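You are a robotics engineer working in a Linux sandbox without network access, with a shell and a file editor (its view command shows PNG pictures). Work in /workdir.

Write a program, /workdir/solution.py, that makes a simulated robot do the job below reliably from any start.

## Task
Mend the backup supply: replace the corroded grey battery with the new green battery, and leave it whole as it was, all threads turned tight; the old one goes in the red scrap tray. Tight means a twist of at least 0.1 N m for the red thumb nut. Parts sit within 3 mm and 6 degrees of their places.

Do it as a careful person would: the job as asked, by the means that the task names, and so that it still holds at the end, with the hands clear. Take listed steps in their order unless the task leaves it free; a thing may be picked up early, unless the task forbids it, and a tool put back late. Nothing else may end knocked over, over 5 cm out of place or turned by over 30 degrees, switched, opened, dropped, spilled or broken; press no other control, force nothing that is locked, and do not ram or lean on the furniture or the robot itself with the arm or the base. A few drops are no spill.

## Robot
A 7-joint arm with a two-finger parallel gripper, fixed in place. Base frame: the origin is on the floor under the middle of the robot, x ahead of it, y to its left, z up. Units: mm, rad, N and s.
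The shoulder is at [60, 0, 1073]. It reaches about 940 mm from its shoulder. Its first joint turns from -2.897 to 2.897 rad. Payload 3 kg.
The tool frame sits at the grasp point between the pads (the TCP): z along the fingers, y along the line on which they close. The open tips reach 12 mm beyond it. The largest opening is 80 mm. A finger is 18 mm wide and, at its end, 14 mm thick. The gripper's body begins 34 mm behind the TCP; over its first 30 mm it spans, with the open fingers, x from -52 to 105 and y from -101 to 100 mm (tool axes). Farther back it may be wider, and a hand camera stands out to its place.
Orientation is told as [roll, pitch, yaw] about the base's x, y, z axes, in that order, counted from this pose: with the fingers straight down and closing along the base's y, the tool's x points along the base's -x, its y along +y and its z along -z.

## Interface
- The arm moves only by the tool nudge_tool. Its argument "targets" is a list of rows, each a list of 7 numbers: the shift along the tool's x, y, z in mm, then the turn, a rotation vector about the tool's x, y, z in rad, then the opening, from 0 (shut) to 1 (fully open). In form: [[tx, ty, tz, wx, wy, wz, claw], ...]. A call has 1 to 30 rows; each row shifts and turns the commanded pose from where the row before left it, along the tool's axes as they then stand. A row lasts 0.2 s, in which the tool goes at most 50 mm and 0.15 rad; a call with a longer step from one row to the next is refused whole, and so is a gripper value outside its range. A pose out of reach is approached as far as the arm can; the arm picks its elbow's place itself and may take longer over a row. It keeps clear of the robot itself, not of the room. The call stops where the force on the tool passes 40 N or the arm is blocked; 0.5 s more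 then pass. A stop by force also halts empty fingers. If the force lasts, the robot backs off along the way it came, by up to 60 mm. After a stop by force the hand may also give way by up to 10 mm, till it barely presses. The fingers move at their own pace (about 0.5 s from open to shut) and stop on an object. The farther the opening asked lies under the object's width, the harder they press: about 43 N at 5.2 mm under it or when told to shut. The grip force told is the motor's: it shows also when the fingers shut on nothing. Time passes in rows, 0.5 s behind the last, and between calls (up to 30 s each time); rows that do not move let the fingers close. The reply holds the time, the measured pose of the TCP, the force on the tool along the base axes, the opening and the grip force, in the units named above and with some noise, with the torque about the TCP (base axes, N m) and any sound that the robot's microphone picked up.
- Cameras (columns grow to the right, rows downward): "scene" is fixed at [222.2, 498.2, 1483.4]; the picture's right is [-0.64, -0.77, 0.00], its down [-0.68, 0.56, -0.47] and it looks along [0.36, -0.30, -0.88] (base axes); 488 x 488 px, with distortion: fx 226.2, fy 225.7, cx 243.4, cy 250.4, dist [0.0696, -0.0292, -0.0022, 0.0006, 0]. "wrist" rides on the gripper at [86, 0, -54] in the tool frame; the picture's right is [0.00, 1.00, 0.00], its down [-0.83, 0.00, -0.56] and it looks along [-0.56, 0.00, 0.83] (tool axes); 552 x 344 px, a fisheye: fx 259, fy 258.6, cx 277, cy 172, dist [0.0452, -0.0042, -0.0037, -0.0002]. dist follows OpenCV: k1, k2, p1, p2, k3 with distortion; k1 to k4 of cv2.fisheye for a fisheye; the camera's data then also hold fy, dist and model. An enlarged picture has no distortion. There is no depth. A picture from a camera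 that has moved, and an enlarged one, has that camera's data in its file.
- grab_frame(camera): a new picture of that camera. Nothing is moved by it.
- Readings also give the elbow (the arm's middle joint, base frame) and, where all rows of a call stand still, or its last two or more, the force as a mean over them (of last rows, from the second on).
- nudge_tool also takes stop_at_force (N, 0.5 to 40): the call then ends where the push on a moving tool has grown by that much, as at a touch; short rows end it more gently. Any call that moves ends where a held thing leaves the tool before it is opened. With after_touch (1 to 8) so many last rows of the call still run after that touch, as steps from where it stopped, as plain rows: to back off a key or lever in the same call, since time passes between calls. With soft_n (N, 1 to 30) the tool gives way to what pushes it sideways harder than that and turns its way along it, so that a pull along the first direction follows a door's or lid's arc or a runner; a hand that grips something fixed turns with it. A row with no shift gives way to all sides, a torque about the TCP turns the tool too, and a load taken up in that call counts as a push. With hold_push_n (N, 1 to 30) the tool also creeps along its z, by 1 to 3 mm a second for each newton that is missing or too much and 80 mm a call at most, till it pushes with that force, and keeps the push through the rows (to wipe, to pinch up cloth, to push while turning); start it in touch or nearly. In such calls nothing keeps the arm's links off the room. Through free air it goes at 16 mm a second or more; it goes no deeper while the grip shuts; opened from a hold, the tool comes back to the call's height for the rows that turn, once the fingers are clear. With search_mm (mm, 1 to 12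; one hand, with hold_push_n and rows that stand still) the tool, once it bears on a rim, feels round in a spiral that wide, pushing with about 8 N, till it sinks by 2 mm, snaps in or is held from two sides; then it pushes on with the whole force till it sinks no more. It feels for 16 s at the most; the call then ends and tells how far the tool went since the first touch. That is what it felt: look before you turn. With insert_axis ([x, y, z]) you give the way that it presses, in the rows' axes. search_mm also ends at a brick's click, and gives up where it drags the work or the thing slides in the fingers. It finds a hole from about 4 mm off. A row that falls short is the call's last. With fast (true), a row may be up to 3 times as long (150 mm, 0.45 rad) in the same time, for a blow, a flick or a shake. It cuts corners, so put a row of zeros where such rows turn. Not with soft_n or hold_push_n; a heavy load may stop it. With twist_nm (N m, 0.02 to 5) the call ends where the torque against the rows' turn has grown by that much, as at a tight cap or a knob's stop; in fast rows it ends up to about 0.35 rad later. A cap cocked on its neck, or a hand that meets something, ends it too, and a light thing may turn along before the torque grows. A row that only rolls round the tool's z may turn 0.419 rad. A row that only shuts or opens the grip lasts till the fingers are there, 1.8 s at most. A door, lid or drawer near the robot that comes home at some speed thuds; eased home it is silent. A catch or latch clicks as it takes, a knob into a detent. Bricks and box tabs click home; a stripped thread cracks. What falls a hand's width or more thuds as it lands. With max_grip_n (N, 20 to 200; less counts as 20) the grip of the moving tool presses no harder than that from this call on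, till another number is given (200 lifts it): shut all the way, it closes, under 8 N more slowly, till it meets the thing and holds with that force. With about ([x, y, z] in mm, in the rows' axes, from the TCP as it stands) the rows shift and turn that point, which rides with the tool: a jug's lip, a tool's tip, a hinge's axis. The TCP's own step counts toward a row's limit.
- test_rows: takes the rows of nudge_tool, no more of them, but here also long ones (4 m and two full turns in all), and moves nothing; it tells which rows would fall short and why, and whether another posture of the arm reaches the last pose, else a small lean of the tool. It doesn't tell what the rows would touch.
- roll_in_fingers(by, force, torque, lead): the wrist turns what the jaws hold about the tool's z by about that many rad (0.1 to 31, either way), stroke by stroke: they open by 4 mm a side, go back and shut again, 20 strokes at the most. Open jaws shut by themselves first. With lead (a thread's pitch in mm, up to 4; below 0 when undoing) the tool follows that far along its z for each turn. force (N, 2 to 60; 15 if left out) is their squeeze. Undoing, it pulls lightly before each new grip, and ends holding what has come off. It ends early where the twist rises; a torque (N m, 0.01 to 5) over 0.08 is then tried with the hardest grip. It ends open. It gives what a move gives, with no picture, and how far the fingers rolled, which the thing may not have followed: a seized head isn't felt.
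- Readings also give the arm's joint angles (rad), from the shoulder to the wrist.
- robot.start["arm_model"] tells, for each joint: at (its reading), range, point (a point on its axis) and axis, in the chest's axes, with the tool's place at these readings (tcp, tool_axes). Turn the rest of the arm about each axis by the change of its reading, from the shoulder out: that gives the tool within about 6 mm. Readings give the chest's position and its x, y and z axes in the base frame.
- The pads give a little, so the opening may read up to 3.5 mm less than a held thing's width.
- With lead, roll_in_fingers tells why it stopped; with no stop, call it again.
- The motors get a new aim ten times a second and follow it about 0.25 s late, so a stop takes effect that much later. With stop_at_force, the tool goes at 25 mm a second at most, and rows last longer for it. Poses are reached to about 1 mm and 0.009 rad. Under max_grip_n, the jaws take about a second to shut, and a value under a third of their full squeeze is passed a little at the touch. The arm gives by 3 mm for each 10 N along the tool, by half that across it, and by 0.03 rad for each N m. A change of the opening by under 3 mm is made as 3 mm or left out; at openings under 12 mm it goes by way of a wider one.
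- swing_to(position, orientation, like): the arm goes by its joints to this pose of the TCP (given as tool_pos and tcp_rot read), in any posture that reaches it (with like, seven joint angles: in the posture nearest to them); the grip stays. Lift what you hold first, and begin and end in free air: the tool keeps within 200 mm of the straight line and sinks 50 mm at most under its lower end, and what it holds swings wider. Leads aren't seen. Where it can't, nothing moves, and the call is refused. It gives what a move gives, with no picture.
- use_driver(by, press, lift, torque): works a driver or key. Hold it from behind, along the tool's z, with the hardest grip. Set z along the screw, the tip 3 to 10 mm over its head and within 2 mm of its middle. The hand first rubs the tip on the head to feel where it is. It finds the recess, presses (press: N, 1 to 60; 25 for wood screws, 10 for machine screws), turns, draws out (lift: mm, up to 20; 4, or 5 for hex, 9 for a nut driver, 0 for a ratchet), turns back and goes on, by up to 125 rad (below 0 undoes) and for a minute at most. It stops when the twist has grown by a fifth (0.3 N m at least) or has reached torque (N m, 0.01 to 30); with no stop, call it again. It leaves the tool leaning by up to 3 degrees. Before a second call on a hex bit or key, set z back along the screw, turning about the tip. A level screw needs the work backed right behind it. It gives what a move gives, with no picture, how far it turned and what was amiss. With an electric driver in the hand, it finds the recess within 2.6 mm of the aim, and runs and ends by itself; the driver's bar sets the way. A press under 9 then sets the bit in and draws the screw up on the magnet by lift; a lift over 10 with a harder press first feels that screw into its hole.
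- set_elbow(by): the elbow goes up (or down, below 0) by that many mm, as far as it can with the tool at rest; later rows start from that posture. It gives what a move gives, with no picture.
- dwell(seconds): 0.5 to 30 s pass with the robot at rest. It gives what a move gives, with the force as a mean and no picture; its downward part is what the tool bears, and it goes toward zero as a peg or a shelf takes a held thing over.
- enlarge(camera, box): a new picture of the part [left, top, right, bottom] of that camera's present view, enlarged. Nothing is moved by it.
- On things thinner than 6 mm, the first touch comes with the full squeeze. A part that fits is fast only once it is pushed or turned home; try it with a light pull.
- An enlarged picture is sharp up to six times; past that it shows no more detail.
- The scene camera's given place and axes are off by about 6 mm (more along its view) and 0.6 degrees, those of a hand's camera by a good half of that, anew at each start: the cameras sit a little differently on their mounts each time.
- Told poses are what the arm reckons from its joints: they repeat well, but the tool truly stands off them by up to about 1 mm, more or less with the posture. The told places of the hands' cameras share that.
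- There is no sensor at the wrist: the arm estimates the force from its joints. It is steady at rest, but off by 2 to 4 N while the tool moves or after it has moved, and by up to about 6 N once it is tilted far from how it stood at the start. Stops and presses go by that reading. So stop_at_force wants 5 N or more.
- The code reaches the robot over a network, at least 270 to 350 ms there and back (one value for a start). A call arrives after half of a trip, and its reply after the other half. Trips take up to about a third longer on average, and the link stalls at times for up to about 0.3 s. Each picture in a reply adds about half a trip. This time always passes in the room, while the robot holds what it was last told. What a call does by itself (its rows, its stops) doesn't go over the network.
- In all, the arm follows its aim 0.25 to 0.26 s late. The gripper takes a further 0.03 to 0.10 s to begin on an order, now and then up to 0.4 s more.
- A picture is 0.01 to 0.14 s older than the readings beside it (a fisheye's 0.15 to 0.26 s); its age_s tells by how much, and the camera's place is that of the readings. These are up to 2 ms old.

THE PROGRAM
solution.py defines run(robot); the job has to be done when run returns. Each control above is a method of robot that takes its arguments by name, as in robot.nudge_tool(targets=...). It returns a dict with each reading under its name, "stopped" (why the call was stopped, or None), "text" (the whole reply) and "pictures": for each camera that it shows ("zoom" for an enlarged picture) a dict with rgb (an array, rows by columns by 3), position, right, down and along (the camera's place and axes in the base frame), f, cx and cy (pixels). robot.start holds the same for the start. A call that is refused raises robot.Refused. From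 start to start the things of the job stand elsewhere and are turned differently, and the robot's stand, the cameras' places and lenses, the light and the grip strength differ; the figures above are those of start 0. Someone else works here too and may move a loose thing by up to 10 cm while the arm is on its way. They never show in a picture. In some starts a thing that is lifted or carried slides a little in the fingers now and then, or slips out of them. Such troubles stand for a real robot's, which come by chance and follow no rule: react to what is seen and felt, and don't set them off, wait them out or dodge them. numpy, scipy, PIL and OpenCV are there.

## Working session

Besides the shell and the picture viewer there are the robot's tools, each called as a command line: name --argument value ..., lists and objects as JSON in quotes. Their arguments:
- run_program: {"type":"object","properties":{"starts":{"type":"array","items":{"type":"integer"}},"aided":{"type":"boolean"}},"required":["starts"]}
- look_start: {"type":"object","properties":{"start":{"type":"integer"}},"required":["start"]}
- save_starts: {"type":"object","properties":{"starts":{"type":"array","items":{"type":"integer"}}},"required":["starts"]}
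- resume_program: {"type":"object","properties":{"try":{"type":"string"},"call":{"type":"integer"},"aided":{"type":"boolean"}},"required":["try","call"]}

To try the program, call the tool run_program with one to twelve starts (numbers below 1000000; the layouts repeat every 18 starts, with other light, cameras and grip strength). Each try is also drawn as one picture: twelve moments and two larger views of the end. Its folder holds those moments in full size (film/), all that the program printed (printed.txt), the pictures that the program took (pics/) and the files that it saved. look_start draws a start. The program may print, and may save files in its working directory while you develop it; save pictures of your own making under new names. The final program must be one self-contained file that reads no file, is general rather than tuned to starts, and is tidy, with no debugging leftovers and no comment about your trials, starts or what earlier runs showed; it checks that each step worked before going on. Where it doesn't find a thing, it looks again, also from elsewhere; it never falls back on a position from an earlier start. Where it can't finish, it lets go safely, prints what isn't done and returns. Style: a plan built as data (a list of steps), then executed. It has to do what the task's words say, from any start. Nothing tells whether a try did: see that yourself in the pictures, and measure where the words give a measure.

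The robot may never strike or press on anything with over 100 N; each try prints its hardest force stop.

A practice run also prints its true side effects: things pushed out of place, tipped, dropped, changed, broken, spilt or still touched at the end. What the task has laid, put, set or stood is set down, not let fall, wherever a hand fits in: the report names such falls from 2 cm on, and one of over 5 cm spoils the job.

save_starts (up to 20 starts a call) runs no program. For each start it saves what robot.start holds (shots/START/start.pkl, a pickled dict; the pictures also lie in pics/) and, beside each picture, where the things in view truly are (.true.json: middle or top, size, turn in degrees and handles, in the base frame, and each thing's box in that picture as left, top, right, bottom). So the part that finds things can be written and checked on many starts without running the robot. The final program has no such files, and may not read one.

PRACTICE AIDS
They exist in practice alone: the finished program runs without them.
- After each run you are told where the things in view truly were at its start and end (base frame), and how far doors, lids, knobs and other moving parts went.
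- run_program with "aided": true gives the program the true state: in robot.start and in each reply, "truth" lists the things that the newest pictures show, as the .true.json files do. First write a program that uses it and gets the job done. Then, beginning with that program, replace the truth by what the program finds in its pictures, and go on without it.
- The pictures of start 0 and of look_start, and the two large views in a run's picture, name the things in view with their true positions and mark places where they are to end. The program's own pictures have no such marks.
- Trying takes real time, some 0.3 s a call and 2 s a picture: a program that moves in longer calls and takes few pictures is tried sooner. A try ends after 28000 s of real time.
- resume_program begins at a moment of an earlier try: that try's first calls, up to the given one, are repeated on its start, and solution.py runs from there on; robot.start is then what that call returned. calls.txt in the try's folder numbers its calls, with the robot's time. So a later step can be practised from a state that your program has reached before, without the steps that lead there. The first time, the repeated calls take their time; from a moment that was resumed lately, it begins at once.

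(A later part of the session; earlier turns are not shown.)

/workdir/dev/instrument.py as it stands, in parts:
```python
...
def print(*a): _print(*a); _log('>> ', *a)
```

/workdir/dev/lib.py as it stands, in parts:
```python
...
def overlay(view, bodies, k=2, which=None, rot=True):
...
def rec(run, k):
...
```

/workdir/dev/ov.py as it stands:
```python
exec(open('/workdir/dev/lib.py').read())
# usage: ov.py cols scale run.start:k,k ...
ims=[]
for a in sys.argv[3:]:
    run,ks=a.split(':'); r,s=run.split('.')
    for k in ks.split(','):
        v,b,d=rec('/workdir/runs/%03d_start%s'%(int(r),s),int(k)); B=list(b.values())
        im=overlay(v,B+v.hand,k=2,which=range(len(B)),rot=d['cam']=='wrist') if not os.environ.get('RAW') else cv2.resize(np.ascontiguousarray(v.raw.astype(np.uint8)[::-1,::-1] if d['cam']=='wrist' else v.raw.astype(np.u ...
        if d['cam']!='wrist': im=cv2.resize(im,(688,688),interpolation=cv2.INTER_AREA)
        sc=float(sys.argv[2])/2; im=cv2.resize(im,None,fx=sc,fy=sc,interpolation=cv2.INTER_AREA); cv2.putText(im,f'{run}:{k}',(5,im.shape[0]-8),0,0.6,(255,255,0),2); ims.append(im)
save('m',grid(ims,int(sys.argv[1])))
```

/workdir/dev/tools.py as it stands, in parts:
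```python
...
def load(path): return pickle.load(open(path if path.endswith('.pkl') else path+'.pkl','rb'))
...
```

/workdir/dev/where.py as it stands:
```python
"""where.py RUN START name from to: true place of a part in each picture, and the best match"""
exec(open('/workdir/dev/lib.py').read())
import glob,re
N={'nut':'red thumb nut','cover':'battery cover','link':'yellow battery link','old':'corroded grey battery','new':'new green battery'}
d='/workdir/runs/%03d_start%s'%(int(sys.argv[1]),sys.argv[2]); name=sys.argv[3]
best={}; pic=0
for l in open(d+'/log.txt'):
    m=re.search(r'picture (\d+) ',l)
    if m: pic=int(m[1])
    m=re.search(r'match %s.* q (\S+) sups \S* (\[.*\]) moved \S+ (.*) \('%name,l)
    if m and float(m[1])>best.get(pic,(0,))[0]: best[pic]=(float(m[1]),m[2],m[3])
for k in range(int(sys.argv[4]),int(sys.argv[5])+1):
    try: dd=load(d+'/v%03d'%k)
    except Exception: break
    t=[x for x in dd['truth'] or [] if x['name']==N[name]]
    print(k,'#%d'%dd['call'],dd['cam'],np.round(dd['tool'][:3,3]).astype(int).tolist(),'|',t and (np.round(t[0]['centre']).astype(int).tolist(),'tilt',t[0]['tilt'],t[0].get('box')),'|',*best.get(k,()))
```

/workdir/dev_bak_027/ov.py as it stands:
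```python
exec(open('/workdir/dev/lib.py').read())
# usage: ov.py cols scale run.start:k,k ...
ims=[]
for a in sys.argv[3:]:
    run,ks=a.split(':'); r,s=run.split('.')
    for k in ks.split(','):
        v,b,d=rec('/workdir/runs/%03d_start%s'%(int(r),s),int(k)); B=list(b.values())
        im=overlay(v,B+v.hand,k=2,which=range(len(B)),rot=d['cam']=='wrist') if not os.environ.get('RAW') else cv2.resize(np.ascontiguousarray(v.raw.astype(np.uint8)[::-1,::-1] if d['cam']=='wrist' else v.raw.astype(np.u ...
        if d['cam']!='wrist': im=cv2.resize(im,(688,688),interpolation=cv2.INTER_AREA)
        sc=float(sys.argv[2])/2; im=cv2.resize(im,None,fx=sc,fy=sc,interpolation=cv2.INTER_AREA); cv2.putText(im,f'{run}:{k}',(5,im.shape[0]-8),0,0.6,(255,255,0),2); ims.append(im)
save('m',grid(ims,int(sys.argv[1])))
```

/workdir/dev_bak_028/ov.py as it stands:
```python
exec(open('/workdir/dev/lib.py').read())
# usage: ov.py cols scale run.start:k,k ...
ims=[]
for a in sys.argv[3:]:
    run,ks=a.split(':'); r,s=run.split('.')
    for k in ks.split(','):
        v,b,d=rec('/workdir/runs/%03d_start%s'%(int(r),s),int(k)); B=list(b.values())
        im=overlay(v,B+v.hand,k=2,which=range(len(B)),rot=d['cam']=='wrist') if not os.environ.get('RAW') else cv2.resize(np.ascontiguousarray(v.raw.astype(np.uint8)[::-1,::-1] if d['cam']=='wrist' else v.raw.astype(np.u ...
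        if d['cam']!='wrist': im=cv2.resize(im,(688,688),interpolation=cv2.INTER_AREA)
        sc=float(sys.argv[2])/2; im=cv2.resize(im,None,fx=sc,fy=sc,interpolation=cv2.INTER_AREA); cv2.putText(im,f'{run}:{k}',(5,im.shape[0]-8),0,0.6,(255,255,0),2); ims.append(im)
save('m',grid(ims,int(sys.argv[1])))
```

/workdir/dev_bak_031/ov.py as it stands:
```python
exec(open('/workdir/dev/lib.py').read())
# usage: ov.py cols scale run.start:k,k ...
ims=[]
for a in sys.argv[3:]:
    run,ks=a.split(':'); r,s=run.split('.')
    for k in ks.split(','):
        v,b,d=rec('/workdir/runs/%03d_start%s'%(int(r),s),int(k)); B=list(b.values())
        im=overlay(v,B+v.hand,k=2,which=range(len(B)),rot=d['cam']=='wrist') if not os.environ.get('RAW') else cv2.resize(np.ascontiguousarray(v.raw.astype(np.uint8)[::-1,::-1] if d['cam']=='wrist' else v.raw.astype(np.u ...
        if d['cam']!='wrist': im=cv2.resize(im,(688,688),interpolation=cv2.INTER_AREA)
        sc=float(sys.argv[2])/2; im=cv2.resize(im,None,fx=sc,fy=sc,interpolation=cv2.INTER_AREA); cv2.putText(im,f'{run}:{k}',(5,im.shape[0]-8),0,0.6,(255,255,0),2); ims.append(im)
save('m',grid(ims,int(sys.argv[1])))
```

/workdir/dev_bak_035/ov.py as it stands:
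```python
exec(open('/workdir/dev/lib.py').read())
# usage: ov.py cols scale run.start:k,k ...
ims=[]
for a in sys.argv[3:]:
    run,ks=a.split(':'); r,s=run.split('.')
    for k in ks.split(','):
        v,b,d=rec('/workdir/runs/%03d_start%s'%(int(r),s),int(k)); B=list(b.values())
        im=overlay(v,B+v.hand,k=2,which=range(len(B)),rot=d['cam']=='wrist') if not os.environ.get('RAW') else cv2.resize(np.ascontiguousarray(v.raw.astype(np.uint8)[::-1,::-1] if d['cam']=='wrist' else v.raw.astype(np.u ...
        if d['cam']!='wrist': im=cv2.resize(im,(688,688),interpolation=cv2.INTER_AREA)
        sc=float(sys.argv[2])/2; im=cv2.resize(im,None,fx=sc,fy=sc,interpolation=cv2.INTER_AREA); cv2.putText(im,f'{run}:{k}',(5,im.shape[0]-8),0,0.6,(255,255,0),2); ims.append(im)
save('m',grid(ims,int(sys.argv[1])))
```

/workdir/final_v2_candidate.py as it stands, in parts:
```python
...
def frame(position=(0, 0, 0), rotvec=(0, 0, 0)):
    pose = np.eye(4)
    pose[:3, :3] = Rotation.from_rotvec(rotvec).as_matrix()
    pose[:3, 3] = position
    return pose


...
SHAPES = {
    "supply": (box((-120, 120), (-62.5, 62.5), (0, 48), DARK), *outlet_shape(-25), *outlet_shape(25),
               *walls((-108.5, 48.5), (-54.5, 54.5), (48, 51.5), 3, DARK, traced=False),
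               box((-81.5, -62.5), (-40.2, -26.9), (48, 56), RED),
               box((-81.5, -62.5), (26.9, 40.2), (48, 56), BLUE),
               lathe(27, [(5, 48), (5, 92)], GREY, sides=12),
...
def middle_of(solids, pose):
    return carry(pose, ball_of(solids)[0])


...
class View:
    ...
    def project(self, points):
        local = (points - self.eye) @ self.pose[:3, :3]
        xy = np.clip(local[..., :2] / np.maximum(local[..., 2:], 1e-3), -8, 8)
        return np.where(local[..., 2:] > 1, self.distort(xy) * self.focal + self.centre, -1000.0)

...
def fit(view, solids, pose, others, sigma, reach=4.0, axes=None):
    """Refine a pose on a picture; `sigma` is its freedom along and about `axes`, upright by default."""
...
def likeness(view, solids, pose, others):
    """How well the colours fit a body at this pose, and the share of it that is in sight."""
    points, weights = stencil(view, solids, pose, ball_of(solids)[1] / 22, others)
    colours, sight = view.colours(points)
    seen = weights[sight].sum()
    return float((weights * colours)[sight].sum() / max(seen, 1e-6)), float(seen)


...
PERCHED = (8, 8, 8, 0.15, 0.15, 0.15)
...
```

View /workdir/pics/m.png

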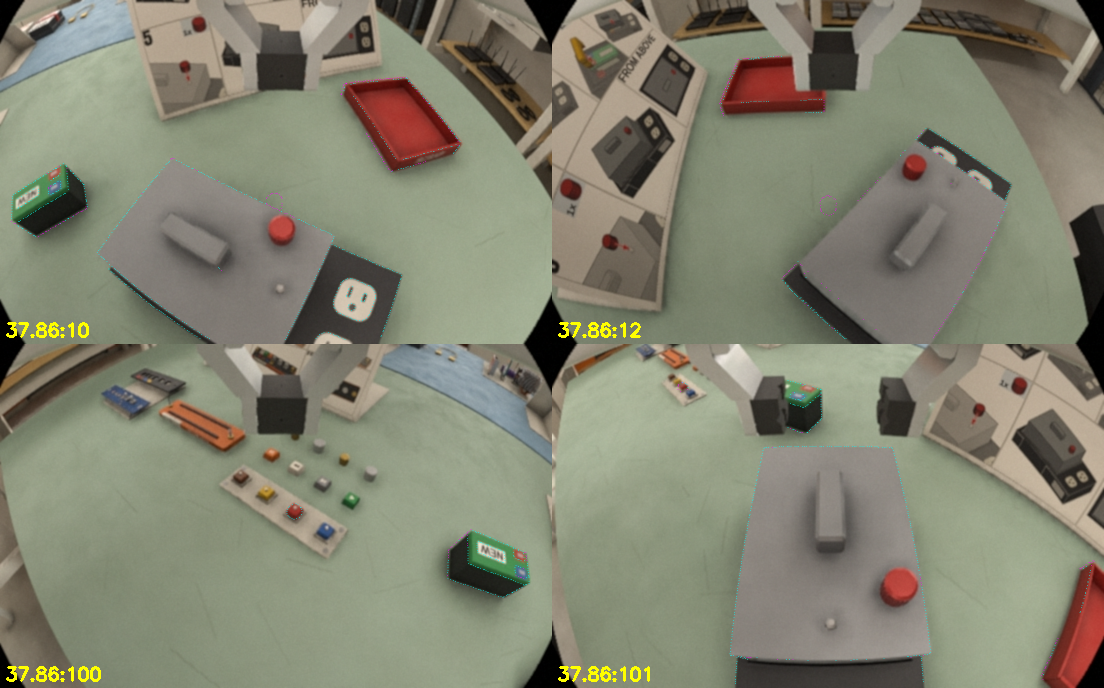

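```bash
cd /workdir && awk 'NR>5675 && /picture/{print $3; exit}' runs/037_start86/log.txt; python3 dev/where.py 37 86 cover 124 165 | cut -c1-200 | sed 's/, None//; s/wrist //'
```

```text
140
124 #412 [568, -112, 960] | ([422, -390, 772], 'tilt', 0) |
125 #415 [716, -191, 884] | ([422, -390, 772], 'tilt', 0) |
126 #417 [712, -184, 785] | ([422, -390, 772], 'tilt', 0) |
127 #423 [477, 121, 925] | ([422, -390, 772], 'tilt', 0) |
128 #432 [498, 159, 914] | ([422, -390, 772], 'tilt', 0) |
129 #437 [511, 90, 899] | ([422, -390, 772], 'tilt', 0) |
130 #439 [488, 102, 806] | ([422, -390, 772], 'tilt', 0) |
131 #447 [484, 163, 909] | ([422, -390, 772], 'tilt', 0) |
132 #454 [516, 180, 888] | ([422, -390, 772], 'tilt', 0) |
133 #457 [480, 159, 884] | ([422, -390, 772], 'tilt', 0) |
134 #459 [478, 160, 807] | ([422, -390, 772], 'tilt', 0) |
135 #468 [560, -54, 910] | ([422, -390, 772], 'tilt', 0) |
136 #470 [557, -55, 852] | ([422, -390, 772], 'tilt', 0) |
137 #481 [556, -54, 884] | ([422, -390, 772], 'tilt', 0) |
138 #484 [423, -390, 885] | ([422, -390, 772], 'tilt', 0) | 0.91 [420.5 -390.4 740.1|0.0 -0.0 177.8] err -1.5 -0.4 0.6 yaw -0.2 tilt 0
139 #486 [423, -391, 830] | ([422, -390, 772], 'tilt', 0) | 0.86 [420.5 -390.1 740.3|0.0 -0.0 177.9] err -1.5 -0.1 0.8 yaw -0.1 tilt 0
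140 #496 [440, -137, 961] | ([516, -376, 773], 'tilt', 171) | 0.54 [511.2 -372.8 803.6|-171.9 -0.3 -155.6] err -3.1 -1.0 -1.6 yaw -0.6 tilt 171
141 #498 [476, -202, 960] | ([516, -376, 773], 'tilt', 171) | 0.2 [746.0 -71.2 800.6|90.4 -10.5 27.9] err 245.3 276.1 27.3 yaw -177.1 tilt 171
142 #501 [491, -104, 959] | ([516, -376, 773], 'tilt', 171) | 0.2 [207.8 -339.9 740.0|-0.0 0.0 89.6] err -308.2 36.1 -0.5 yaw -115.4 tilt 171
143 #504 [534, -173, 959] | ([516, -376, 773], 'tilt', 171) | 0.51 [515.4 -384.5 757.5|15.4 0.4 -155.4] err -4.4 -0.8 15.8 yaw -0.4 tilt 171
144 #505 scene [534, -173, 959] | ([516, -376, 773], 'tilt', 171) |
145 #509 [473, -345, 959] | ([516, -376, 773], 'tilt', 171) | 0.7 [480.8 -150.9 787.5|0.3 8.0 -133.1] err -38.4 221.9 46.6 yaw 21.9 tilt 171
146 #513 [469, -162, 919] | ([516, -376, 773], 'tilt', 171) | 0.21 [480.1 -151.1 790.9|2.3 5.1 -135.8] err -38.8 223.8 50.3 yaw 19.2 tilt 171
147 #515 [431, -137, 960] | ([516, -376, 773], 'tilt', 171) | 0.54 [509.2 -373.2 803.9|-171.8 0.0 -155.8] err -4.9 -1.4 -1.3 yaw -0.8 tilt 171
148 #517 [466, -204, 960] | ([516, -376, 773], 'tilt', 171) | 0.26 [486.3 -192.1 789.1|0.0 0.0 136.4] err -29.7 183.9 48.6 yaw -68.6 tilt 171
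149 #520 [481, -104, 960] | ([516, -376, 773], 'tilt', 171) | 0.5 [510.0 -369.8 806.4|170.5 -2.3 26.8] err -2.4 2.0 1.4 yaw -178.2 tilt 171
150 #523 [524, -173, 960] | ([516, -376, 773], 'tilt', 171) | 0.49 [512.3 -370.3 808.4|-170.7 1.1 -155.3] err -0.9 1.1 3.3 yaw -0.3 tilt 171
151 #524 scene [524, -173, 960] | ([516, -376, 773], 'tilt', 171) |
152 #528 [468, -352, 960] | ([516, -376, 773], 'tilt', 171) | 0.68 [480.6 -151.3 787.2|0.1 8.7 -133.1] err -38.8 221.1 46.3 yaw 21.9 tilt 171
153 #532 [469, -164, 917] | ([516, -376, 773], 'tilt', 171) | 0.2 [483.3 -134.9 771.0|0.8 0.4 46.4] err -32.3 241.0 30.5 yaw -158.6 tilt 171
154 #534 [431, -137, 960] | ([516, -376, 773], 'tilt', 171) | 0.55 [753.3 -32.3 825.0|-90.5 41.0 -171.8] err 242.1 311.5 51.8 yaw -16.8 tilt 171
155 #536 [466, -204, 960] | ([516, -376, 773], 'tilt', 171) | 0.23 [743.8 -72.2 800.5|89.7 -8.9 27.6] err 242.8 275.0 27.6 yaw -177.4 tilt 171
156 #539 [481, -105, 960] | ([516, -376, 773], 'tilt', 171) | 0.51 [509.2 -370.8 806.4|170.4 -2.9 27.4] err -2.8 1.2 1.4 yaw -177.6 tilt 171
157 #542 [524, -174, 960] | ([516, -376, 773], 'tilt', 171) | 0.53 [516.0 -305.7 822.8|67.5 -42.8 40.2] err 12.9 41.9 58.9 yaw -164.8 tilt 171
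158 #543 scene [524, -174, 960] | ([516, -376, 773], 'tilt', 171) |
159 #547 [475, -346, 960] | ([516, -376, 773], 'tilt', 171) | 0.71 [477.7 -154.1 788.6|-0.3 4.5 -133.3] err -39.9 219.9 48.0 yaw 21.7 tilt 171
160 #551 [489, -145, 922] | ([516, -376, 773], 'tilt', 171) | 0.42 [482.9 -143.5 780.2|-9.3 0.2 46.5] err -36.9 236.2 39.3 yaw -158.5 tilt 171
161 #553 [430, -139, 960] | ([516, -376, 773], 'tilt', 171) | 0.58 [475.8 -341.2 829.5|-174.6 -51.5 106.2] err -50.2 58.3 36.4 yaw -98.8 tilt 171
162 #556 [465, -204, 960] | ([516, -376, 773], 'tilt', 171) | 0.22 [744.7 -70.5 800.5|90.9 -10.1 27.6] err 243.8 276.7 27.0 yaw -177.4 tilt 171
163 #560 [481, -107, 960] | ([516, -376, 773], 'tilt', 171) | 0.49 [510.5 -369.6 806.6|170.2 -2.8 26.3] err -1.6 2.1 1.6 yaw -178.7 tilt 171
164 #564 [522, -175, 960] | ([516, -376, 773], 'tilt', 171) | 0.49 [512.3 -371.1 806.0|170.8 -1.9 24.9] err -0.6 0.7 1.0 yaw 179.9 tilt 171
165 #565 scene [522, -175, 960] | ([516, -376, 773], 'tilt', 171) |
```

```bash
cd /workdir && python3 dev/ev.py 37 88 25 150 | grep -v "TOUCH\|grasp\|hold_push" | cut -c1-150 | head -70
```

```text
   #27 p10 new battery 12.0 q 0.91 [506.7 661.6 740.0|0.0 -0.0 30.0] err 1.8 0.6 0.3 yaw 0.0 tilt 0
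== find the scrap tray (call 27, t 64.9)
   #29 p11 tray 12.0 q 0.81 [821.6 352.4 740.2|0.0 -0.0 -45.0] err 1.5 -1.6 0.5 yaw -0.0 tilt 0
== undo the thumb nut and set it aside (call 29, t 69.6)
   #32 p12 supply 4.0 q 0.96 [617.7 491.9 739.9|-0.0 0.0 -23.3] err 1.7 -1.1 0.4 yaw -0.3 tilt 0
   #34 p13 supply 4.0 q 0.96 [617.9 492.3 740.2|-0.0 -0.0 -23.2] err 1.9 -0.7 0.7 yaw -0.2 tilt 0
    parking nut [600.0 300.0 740.0|0.0 0.0 180.0] room 112 (16.5s)
   #43 nudge {n: 13 o: 0} -> [600.5 299.7 886.3] [-0.002 0.0 -3.14] F[0.3 -1.5 0.7] w0.0 stopped in row 13: the held thing left the tool; the commande
>>  Tried to undo the thumb nut and set it aside, but the part has slipped out of the fingers.
   #46 p14 nut 12.0 q 0.92 [574.2 397.8 749.0|90.0 0.0 -169.8] err 0.9 -0.8 0.0 yaw 176.2 tilt 90
    spot nut True [571.5 412.6 749.0|90.0 -0.0 10.4] (11.2s)
== undo the thumb nut and set it aside (call 46, t 282.1)
>>  Tried to undo the thumb nut and set it aside, but the fingers cannot get at the nut.
== drag the nut into the open (call 46, t 282.1)
== lift off the cover (call 46, t 282.1)
   #49 p15 supply 4.0 q 0.98 [618.0 492.0 739.8|0.0 -0.0 -23.3] err 2.0 -1.0 0.3 yaw -0.3 tilt 0
   #51 p16 supply 4.0 q 0.96 [617.9 492.3 739.9|-0.0 -0.0 -23.3] err 1.9 -0.7 0.4 yaw -0.3 tilt 0
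    parking cover [600.0 220.0 740.0|0.0 0.0 -60.0] room 170 (0.1s)
>>  DROP cover at [591.1 466.2 872.4|-0.0 0.1 -28.1] in supply [-14.2 -34.6 132.5|-0.0 0.1 -4.8]
>>  Tried to lift off the cover, but the part has slipped out of the fingers.
   #63 p17 cover 8.563949706058605 q 0.73 [601.5 497.7 795.1|0.4 -5.8 -24.6] err 1.4 -1.1 0.4 yaw -0.6 tilt 5
== lift off the cover (call 63, t 328.1)
   #66 p18 cover 4.0 q 0.89 [601.7 497.9 794.9|0.0 -5.4 -24.3] err 1.9 -0.8 0.3 yaw -0.3 tilt 5
   #68 p19 cover 4.0 q 0.87 [601.8 497.9 794.8|0.0 -5.5 -24.1] err 1.9 -0.9 0.2 yaw -0.1 tilt 5
    parking cover [600.0 220.0 740.0|0.0 0.0 -60.0] room 170 (0.1s)
    #75 p20 held cover seen True sups 80/80/80/80 tool in part [-3.0 -0.7 61.7|0.0 -0.1 -179.9] err 1.7 -0.7 -0.5 yaw 0.0 tilt 0
    landed 0.09 over
   #82 p21 cover 4.0 q 0.81 [600.5 219.8 739.8|0.0 -0.0 -59.9] err 1.5 -1.2 0.3 yaw 0.1 tilt 0
   #84 p22 nut 4.0 q 0.90 [572.6 411.8 749.0|90.0 -0.0 10.3] err 2.0 -1.5 -0.0 yaw -3.7 tilt 90
== undo the thumb nut and set it aside (call 84, t 374.9)
   #87 p23 nut 4.0 q 1.00 [572.4 412.0 749.0|90.0 -0.0 10.3] err 1.7 -1.4 -0.0 yaw -3.7 tilt 90
   #89 p24 nut 4.0 q 1.00 [571.8 412.3 749.0|90.0 -0.0 12.5] err 1.4 -1.0 -0.0 yaw -1.5 tilt 90
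    parking nut [452.5 360.0 749.0|90.0 0.0 90.0] room 114 (13.1s)
>>  DROP nut at [565.5 409.4 881.2|89.4 -0.4 16.1] in supply [-15.3 -96.9 141.3|89.4 -0.4 39.4]
   #97 nudge {n: 4 o: 31} -> [555.4 397.1 889.8] [-0.009 -0.093 2.005] F[0.9 0.4 0.1] w31.0  {heard: thud}
>>  Tried to undo the thumb nut and set it aside, but the part has slipped out of the fingers.
   #101 p25 nut 12.0 q 0.92 [573.9 397.4 749.0|90.0 -0.0 -174.8] err 1.2 -0.2 -0.0 yaw 172.2 tilt 90
    spot nut True [572.4 412.0 749.0|90.0 -0.0 5.6] (12.5s)
== undo the thumb nut and set it aside (call 101, t 423.0)
   #104 p26 nut 4.0 q 0.92 [571.8 412.2 746.5|89.7 0.1 10.7] err 1.2 -0.2 -2.4 yaw -2.3 tilt 90
   #106 p27 nut 12.0 q 0.87 [571.8 411.3 745.4|-88.2 0.3 -168.4] err 1.3 -1.1 -3.4 yaw 178.6 tilt 90
    spot nut True [571.7 411.2 744.9|89.1 -0.0 12.0] (23.1s)
>>  Tried to undo the thumb nut and set it aside, but the fingers cannot get at the nut.
== drag the nut into the open (call 107, t 474.7)
== lift off the cover (call 119, t 510.3)
   #122 p28 nut 12.0 q 0.99 [548.6 384.9 749.0|90.0 0.0 -17.9] err 1.3 -1.2 -0.0 yaw 179.1 tilt 90
== undo the thumb nut and set it aside (call 122, t 518.0)
== lift off the cover (call 122, t 518.0)
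== pull out the link (call 122, t 518.0)
   #125 p29 supply 4.0 q 0.94 [617.7 492.4 740.0|0.0 -0.0 -23.2] err 1.7 -0.6 0.5 yaw -0.2 tilt 0
   #127 p30 supply 4.0 q 0.89 [617.7 492.5 739.8|-0.0 -0.1 -23.3] err 1.6 -0.4 0.3 yaw -0.3 tilt 0
   #131 nudge {n: 12 o: 0} -> [551.3 521.1 842.9] [0.0 0.002 1.171] F[-0.3 0.6 -1.2] w17.3  {heard: pop}
    parking link [380.0 520.0 740.0|0.0 0.0 0.0] room 102 (0.1s)
    #134 p31 held link seen True sups 89 tool in part [-0.6 0.7 38.7|0.0 0.2 90.0] err 1.6 -0.7 -0.5 yaw 0.0 tilt 0
    landed -0.62 over
   #141 p32 link 4.0 q 0.94 [380.7 519.4 739.9|-0.0 -0.0 -0.0] err 1.7 -0.6 0.4 yaw -0.0 tilt 0
== put the old battery in the scrap tray (call 141, t 560.0)
   #144 p33 supply 4.0 q 0.92 [617.8 492.0 739.8|-0.0 -0.0 -23.2] err 1.8 -1.0 0.3 yaw -0.2 tilt 0
   #146 p34 supply 4.0 q 0.87 [617.8 492.2 740.0|-0.0 -0.0 -23.2] err 1.8 -0.8 0.5 yaw -0.2 tilt 0
>>  DROP old battery at [805.9 362.2 872.3|0.0 0.3 12.5] in supply [224.2 -45.4 132.2|0.1 0.3 35.8]
```

```bash
cd /workdir && python3 dev/ov.py 2 1 37.86:140,145,147,152 >/dev/null; python3 dev/where.py 37 88 nut 28 125 | cut -c1-150 | sed 's/, None//; s/wrist //' | awk '{k=$7$8$9; if(k!=p || NF>14) print; p=k}' | head -60
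```

```text
28 #122 [585, 405, 960] | ([545, 379, 749], 'tilt', 90) | 0.99 [548.6 384.9 749.0|90.0 0.0 -17.9] err 1.3 -1.2 -0.0 yaw 179.1 tilt 90
38 #167 [765, 333, 894] | [] |
43 #192 [412, 410, 890] | ([545, 379, 749], 'tilt', 90) |
45 #201 [251, 640, 910] | [] |
49 #224 [85, 700, 928] | ([545, 379, 749], 'tilt', 90) |
51 #235 [172, 702, 890] | [] |
54 #254 [686, 288, 960] | ([545, 379, 749], 'tilt', 90) |
68 #317 [382, 525, 784] | [] |
69 #327 [444, 543, 960] | ([545, 379, 749], 'tilt', 90) |
74 #351 [350, 469, 899] | [] |
82 #395 [349, 530, 899] | ([545, 379, 749], 'tilt', 90) |
93 #454 [584, 388, 960] | [] |
96 #466 [629, 488, 934] | ([154, 757, 749], 'tilt', 90) |
101 #486 [506, 408, 960] | [] |
102 #490 [587, 407, 960] | ([154, 757, 749], 'tilt', 90) |
103 #491 scene [587, 407, 960] | ([154, 757, 749], 'tilt', 90) |
104 #495 [594, -135, 959] | [] |
107 #507 [463, 375, 957] | ([154, 757, 749], 'tilt', 90) |
108 #512 [238, -523, 957] | [] |
109 #513 scene [238, -523, 957] | [] |
110 #516 [637, -200, 959] | [] |
113 #526 [539, 377, 958] | ([154, 757, 749], 'tilt', 90) |
117 #544 [507, 407, 960] | [] |
118 #548 [587, 407, 960] | ([154, 757, 749], 'tilt', 90) |
119 #549 scene [587, 407, 960] | ([154, 757, 749], 'tilt', 90) |
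120 #553 [593, -135, 958] | [] |
123 #563 [462, 374, 957] | ([154, 757, 749], 'tilt', 90) |
124 #567 [233, -522, 959] | [] |
125 #568 scene [233, -522, 959] | [] |
```

View /workdir/pics/m.png

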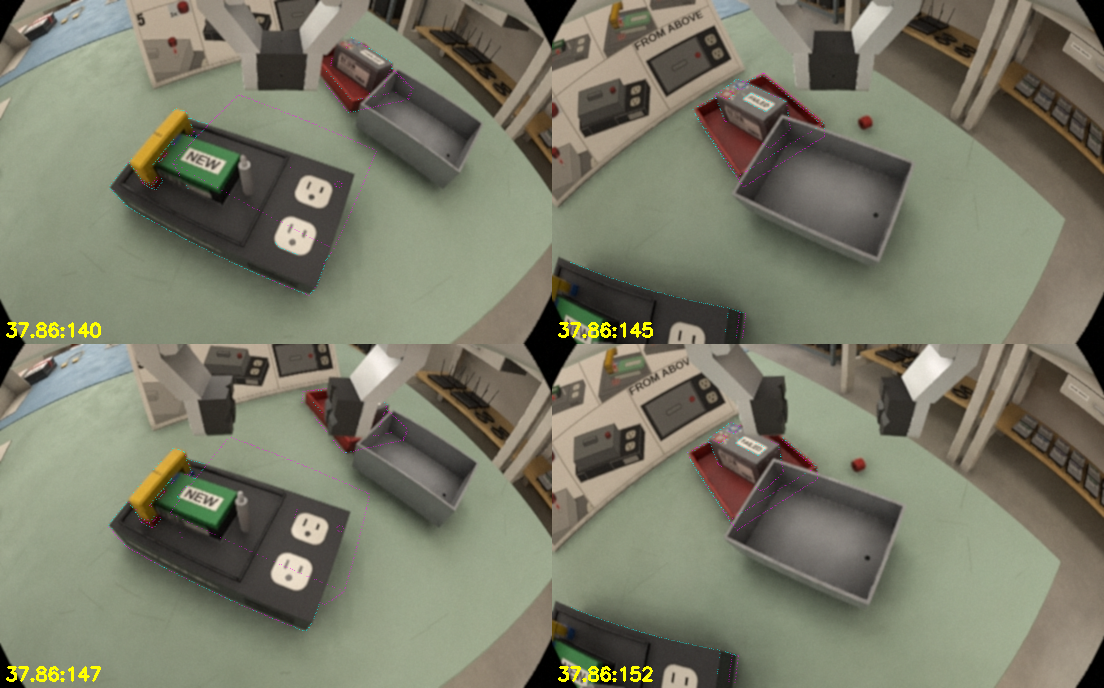

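```bash
cd /workdir && cat > /tmp/q.py <<'EOF'
exec(open('/workdir/dev/lib.py').read())
import pickle
R=pickle.load(open('/tmp/spotstats.pkl','rb'))
print(sorted([(round(r[8],2),r[0],r[1],r[2]) for r in R if r[3]<5])[:8])
ims=[]
for k in (145,140):
    v,b,dd=rec('/workdir/runs/037_start86',k); b.pop('cover'); others=list(b.values())+v.hand; s=SHAPES['cover']
    p=frame((512,-372,805),Rotation.from_euler('xyz',np.radians([-171,0,-155.5])).as_rotvec())
    for r in (8,3): p,sup=fit(v,s,p,others,PERCHED,r)
    print(k,sup,likeness(v,s,p,others),np.round(p[:3,3],1))
    im=overlay(v,[(s,p)]+others,4,which=[0],rot=False); c=(v.project(middle_of(s,p))*4).astype(int)
    ims.append(cv2.getRectSubPix(im,(760,640),(float(c[0]),float(c[1])))[::-1,::-1])
cv2.imwrite('/workdir/pics/m.png',np.hstack(ims)[...,::-1])
EOF
python3 /tmp/q.py
```

```text
[(0.25, '035_start76', 28, 'link'), (0.34, '035_start78', 60, 'link'), (0.47, '028_start43', 25, 'link'), (0.51, '028_start40', 23, 'link'), (0.67, '029_start49', 63, 'cover'), (0.76, '029_start45', 64, 'link'), (0.78, '028_start40', 59, 'new battery'), (0.85, '028_start38', 45, 'link')]
145 0.7893333333333333 (0.7133660912513733, 0.9999999403953552) [ 512.1 -371.8  805.7]
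140 0.6169354838709677 (0.5932288765907288, 1.0) [ 511.1 -372.8  803.7]
```

View /workdir/pics/m.png

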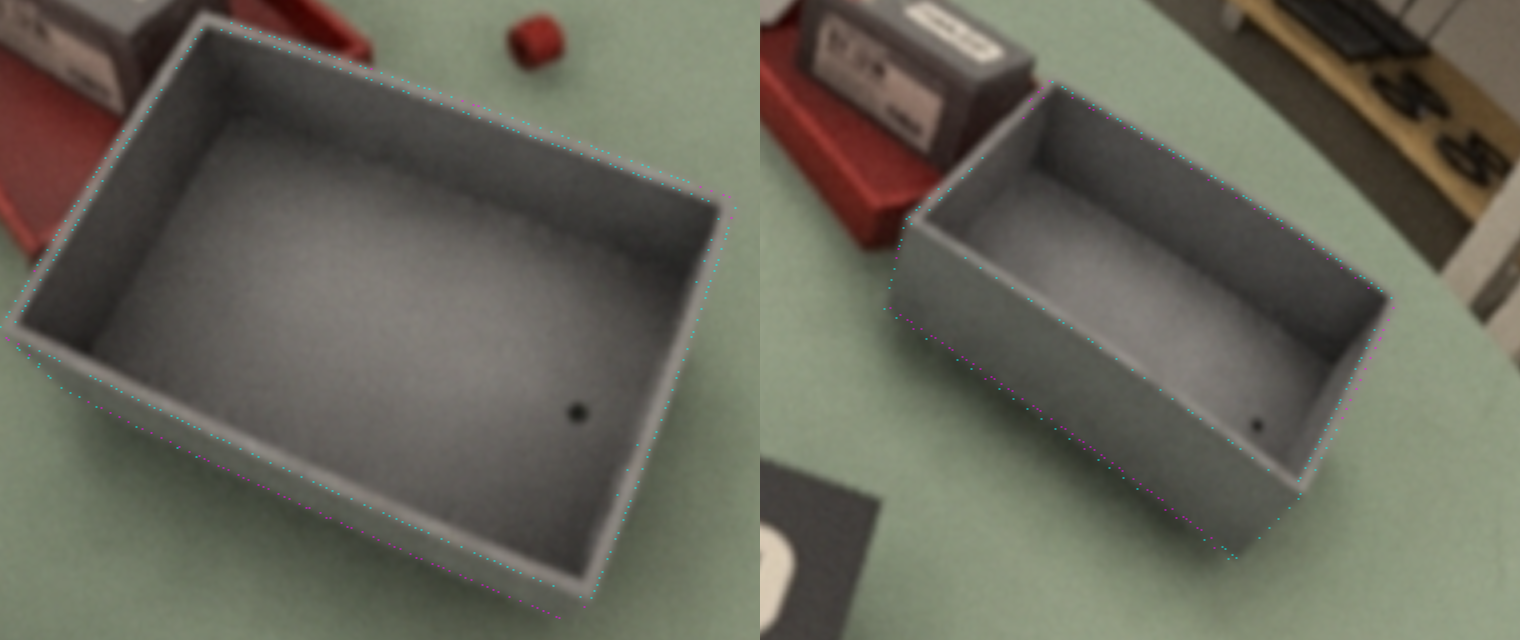

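```bash
cd /workdir && grep -n "DROP cover" runs/037_start85/log.txt | cut -c1-160; tail -n 400 runs/037_start85/log.txt | grep -v "match\|set_e" | cut -c1-260 | tail -12; echo; grep -n "cannot be lined\|^== put the new" runs/037_start82/log.txt | cut -c1-100; echo; grep -n -B6 -A3 "passed\|40 N\|too much" runs/037_start84/log.txt | grep -v match | cut -c1-300 | head -24
```

```text
120:>>  DROP cover at [497.5 126.3 872.2|0.0 0.0 -123.1] in supply [-55.5 -89.7 132.0|-0.0 -0.0 16.5]
1830:>>  DROP cover at [428.8 441.5 943.3|-79.0 89.7 70.6] in supply [-207.1 -374.7 203.1|-88.9 89.8 -159.7]
      spot cover False [626.0 392.2 740.0|0.0 -0.0 178.7] (10.4s)
  #546 t1701.7 nudge {'n': 17, 'sum': [-32.62, 31.38, -0.01, 0.0, 0.0, 1.5], 'o': 36} -> [623.7, 390.5, 959.7] [0.002, 0.0, 0.806] F[1.2, 0.6, -0.4] M[-0.2, 0.2, -0.21] w36.1 j357 [-1.86, -1.01, 0.31]  
  #547 t1705.8 nudge {'n': 17, 'sum': [29.02, 34.74, -0.14, 0.0, -0.0, 1.5], 'o': 36} -> [588.9, 422.2, 959.8] [0.0, -0.002, -0.688] F[-0.8, 2.1, 0.3] M[-0.07, 0.06, -0.13] w36.1 j357 [-1.62, -1.28, 1.96]  
  #549 picture 111 wrist
      spot cover False [626.0 392.2 740.0|0.0 -0.0 178.7] (9.1s)
  #551 t1719.8 nudge {'n': 24, 'sum': [-29.72, -12.42, -0.08, -0.0, 0.0, -2.2], 'o': 36} -> [598.0, 419.2, 960.5] [0.002, 0.0, -0.33] F[-2.2, 0.7, 1.3] M[-0.28, -0.09, -0.28] w36.1 j357 [-1.61, -1.29, 1.58]  {'out of reach, approached as far as the arm can': '
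  #553 t1723.3 nudge {'n': 22, 'sum': [-24.02, -17.21, 0.1, 0.0, 0.0, -2.02], 'o': 36} -> [609.4, 413.9, 961.1] [0.004, -0.003, 0.115] F[-1.1, 1.7, 0.5] M[-0.4, 0.1, -0.18] w36.1 j357 [-1.62, -1.28, 1.11]  {'out of reach, approached as far as the arm can': 'ro
  #555 t1726.4 nudge {'n': 20, 'sum': [-16.63, -19.69, 0.57, 0.0, 0.0, -1.8], 'o': 36} -> [616.3, 410.8, 960.9] [0.007, -0.007, 0.356] F[-1.5, 1.3, 2.0] M[-0.28, -0.04, -0.16] w36.1 j357 [-1.6, -1.31, 0.86]  {'out of reach, approached as far as the arm can': '
!!  OutOfReach('the arm cannot get there')

>>  Tried to put the cover on, but the arm cannot get there.
>>  Not done: put the cover on; turn the thumb nut on tight; make sure of the old battery in the tray; take the hand clear.

886:== put the new battery in (call 219, t 782.2)
995:!!  Trouble('the new battery cannot be lined up with its seat')
997:>>  Tried to put the new battery in, but the new battery cannot be lined up with its seat.
1000:== put the new battery in (call 255, t 853.0)
1083:!!  Trouble('the new battery cannot be lined up with its seat')
1085:>>  Tried to put the new battery in, but the new battery cannot be lined up with its seat.
1137:== put the new battery in (call 291, t 902.8)

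1185-  #220 picture 51 wrist
1187-  #221 t831.5 nudge {'stop_at_force': 8.0, 'n': 15, 'sum': [-4.84, 1.01, 71.53, -0.0, 0.0, 0.0], 'o': 63} -> [46.1, 573.3, 813.6] [0.0, 0.199, 0.182] F[0.2, 0.2, 0.7] M[0.24, 0.11, 0.01] w63.0 j357 [-0.16, 0.47, 1.02]  
1188-  #222 picture 52 wrist
1190-  #223 t834.8 nudge {'stop_at_force': 8.0, 'n': 10, 'sum': [-0.22, 0.05, 27.72, 0.0, 0.0, -0.0], 'o': 63} -> [40.6, 572.8, 786.2] [0.002, 0.199, 0.182] F[0.0, 0.3, 0.9] M[0.11, -0.03, 0.09] w63.0 j357 [-0.13, 0.49, 1.0]  
1191:  #224 t836.0 nudge {'n': 1, 'sum': [-0.0, 0.0, 0.0, 0.0, 0.0, -0.0], 'o': 0} -> [40.6, 572.4, 786.0] [0.0, 0.196, 0.182] F[-0.6, -1.0, 2.5] M[0.18, -0.43, 0.04] w43.0 j357 [-0.13, 0.49, 1.0] stopped in row 1: the force on the tool passed its limit at 40 N (the readings are from after the stop)
1192:  #225 t839.2 nudge {'n': 12, 'sum': [3.12, 0.0, -15.69, -0.0, -0.0, 0.0], 'o': 0} -> [39.8, 572.3, 801.3] [-0.002, 0.197, 0.18] F[-0.3, -0.3, -5.6] M[0.13, -0.11, 0.04] w43.0 j357 [-0.14, 0.47, 1.02]  {'stops so far': '1, the hardest at 40 N'}
1193:  #226 t841.9 nudge {'n': 9, 'sum': [22.83, -0.23, -114.4, -0.0, -0.0, -0.0], 'o': 0} -> [40.4, 572.1, 918.3] [-0.003, 0.197, 0.18] F[0.3, 1.1, -5.3] M[0.11, 0.03, -0.2] w43.0 j357 [-0.18, 0.34, 1.14]  {'stops so far': '1, the hardest at 40 N'}
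1194:  #227 t848.3 nudge {'n': 28, 'sum': [74.57, -408.35, 8.07, 0.29, -0.0, -2.22], 'o': 0} -> [492.7, 322.7, 916.2] [-0.002, 0.196, 2.41] F[-0.7, -0.8, -5.2] M[0.23, 0.06, 0.03] w43.0 j357 [-0.45, -0.17, -1.59]  {'stops so far': '1, the hardest at 40 N'}
1195-  #228 t849.4 set_e {'by': 150} -> [492.6, 322.7, 916.1] [-0.002, 0.196, 2.41] F[-0.7, -1.2, -5.3] M[0.26, 0.06, 0.04] w43.0 j357 [-0.45, -0.17, -1.59]  
1196-  #229 picture 53 wrist
1197-      held new battery seen True sups 64/91 tool in part [2.0 0.4 46.8|-0.0 11.2 179.9] err -1.1 0.7 -0.4 yaw 0.2 tilt 0
1199:  #230 t853.6 nudge {'stop_at_force': 8.0, 'n': 14, 'sum': [-11.01, 0.6, 66.32, -0.0, -0.0, -0.0], 'o': 0} -> [494.4, 321.2, 849.0] [-0.002, 0.196, 2.41] F[-0.4, -0.1, -4.7] M[0.29, -0.03, 0.15] w43.0 j357 [-0.44, -0.08, -1.63]  {'stops so far': '1, the hardest at 40 N'}
1200-  #231 picture 54 wrist
1201-      held new battery seen True sups 94 tool in part [2.1 0.6 46.5|-0.0 11.2 179.8] err -0.5 0.1 -0.2 yaw 0.3 tilt 0
1203:  #232 t855.9 nudge {'stop_at_force': 8.0, 'n': 3, 'sum': [-2.28, 0.64, 10.22, -0.0, -0.0, -0.0], 'o': 0} -> [493.2, 320.6, 839.1] [0.005, 0.192, 2.421] F[-1.4, -1.4, -5.5] M[0.27, -0.12, -0.18] w43.0 j357 [-0.42, -0.07, -1.65]  {'stops so far': '1, the hardest at 40 N'}
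1204:  #233 t856.9 nudge {'n': 1, 'sum': [0.17, -0.54, 0.39, 0.0, -0.0, -0.0], 'o': 0} -> [493.2, 320.5, 838.4] [0.003, 0.194, 2.419] F[-0.8, -0.7, -4.1] M[0.25, 0.01, -0.05] w43.0 j357 [-0.42, -0.07, -1.64]  {'stops so far': '1, the hardest at 40 N'}
1205:  #234 t857.9 nudge {'n': 1, 'sum': [0.15, -0.53, -0.05, 0.0, -0.0, 0.0], 'o': 0} -> [494.2, 321.7, 838.6] [0.003, 0.194, 2.419] F[0.0, -0.8, -4.7] M[0.2, -0.07, -0.01] w43.0 j357 [-0.42, -0.07, -1.64]  {'stops so far': '1, the hardest at 40 N'}
1206:  #235 t858.9 nudge {'n': 1, 'sum': [0.16, 0.41, 0.08, 0.0, -0.0, 0.0], 'o': 0} -> [494.2, 321.7, 838.7] [0.003, 0.194, 2.419] F[0.0, -0.7, -4.5] M[0.19, -0.07, -0.01] w43.0 j357 [-0.42, -0.07, -1.64]  {'stops so far': '1, the hardest at 40 N'}
1207:  #236 t865.0 nudge {'stop_at_force': 7.0, 'n': 29, 'sum': [-7.92, 0.81, 41.42, 0.0, 0.0, 0.01], 'o': 0} -> [493.7, 321.2, 806.5] [0.0, 0.196, 2.409] F[-0.4, -0.9, -4.8] M[0.22, 0.18, -0.03] w43.0 j357 [-0.39, -0.05, -1.63] TOUCH {'stops so far': '1, the hardest at 40 N'}
1208-      landed -0.03 over
1209:  #237 t866.2 nudge {'n': 1, 'sum': [0.0, 0.0, -0.0, -0.0, 0.0, -0.0], 'o': 61} -> [493.8, 321.3, 806.7] [0.0, 0.196, 2.409] F[-0.8, -0.7, 0.6] M[0.29, 0.03, 0.03] w61.0 j357 [-0.39, -0.05, -1.63]  {'mean force': [-0.67, -0.81, -0.3], 'stops so far': '1, the hardest at 40 N'}
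1210:  #238 t867.8 nudge {'n': 4, 'sum': [-0.0, 0.0, -45.0, -0.0, -0.0, -0.0], 'o': 61} -> [486.9, 327.2, 850.6] [0.0, 0.196, 2.409] F[-1.3, -0.7, 0.7] M[0.15, -0.01, 0.05] w61.0 j357 [-0.42, -0.11, -1.6]  {'stops so far': '1, the hardest at 40 N'}
1211:  #239 t869.2 nudge {'n': 3, 'sum': [6.69, 0.0, -33.68, -0.0, -0.0, -0.0], 'o': 61} -> [487.2, 327.2, 884.6] [0.0, 0.196, 2.409] F[-1.8, -0.7, 0.3] M[0.32, 0.02, 0.18] w61.0 j357 [-0.43, -0.14, -1.58]  {'stops so far': '1, the hardest at 40 N'}
1212-  #240 picture 55 wrist
```

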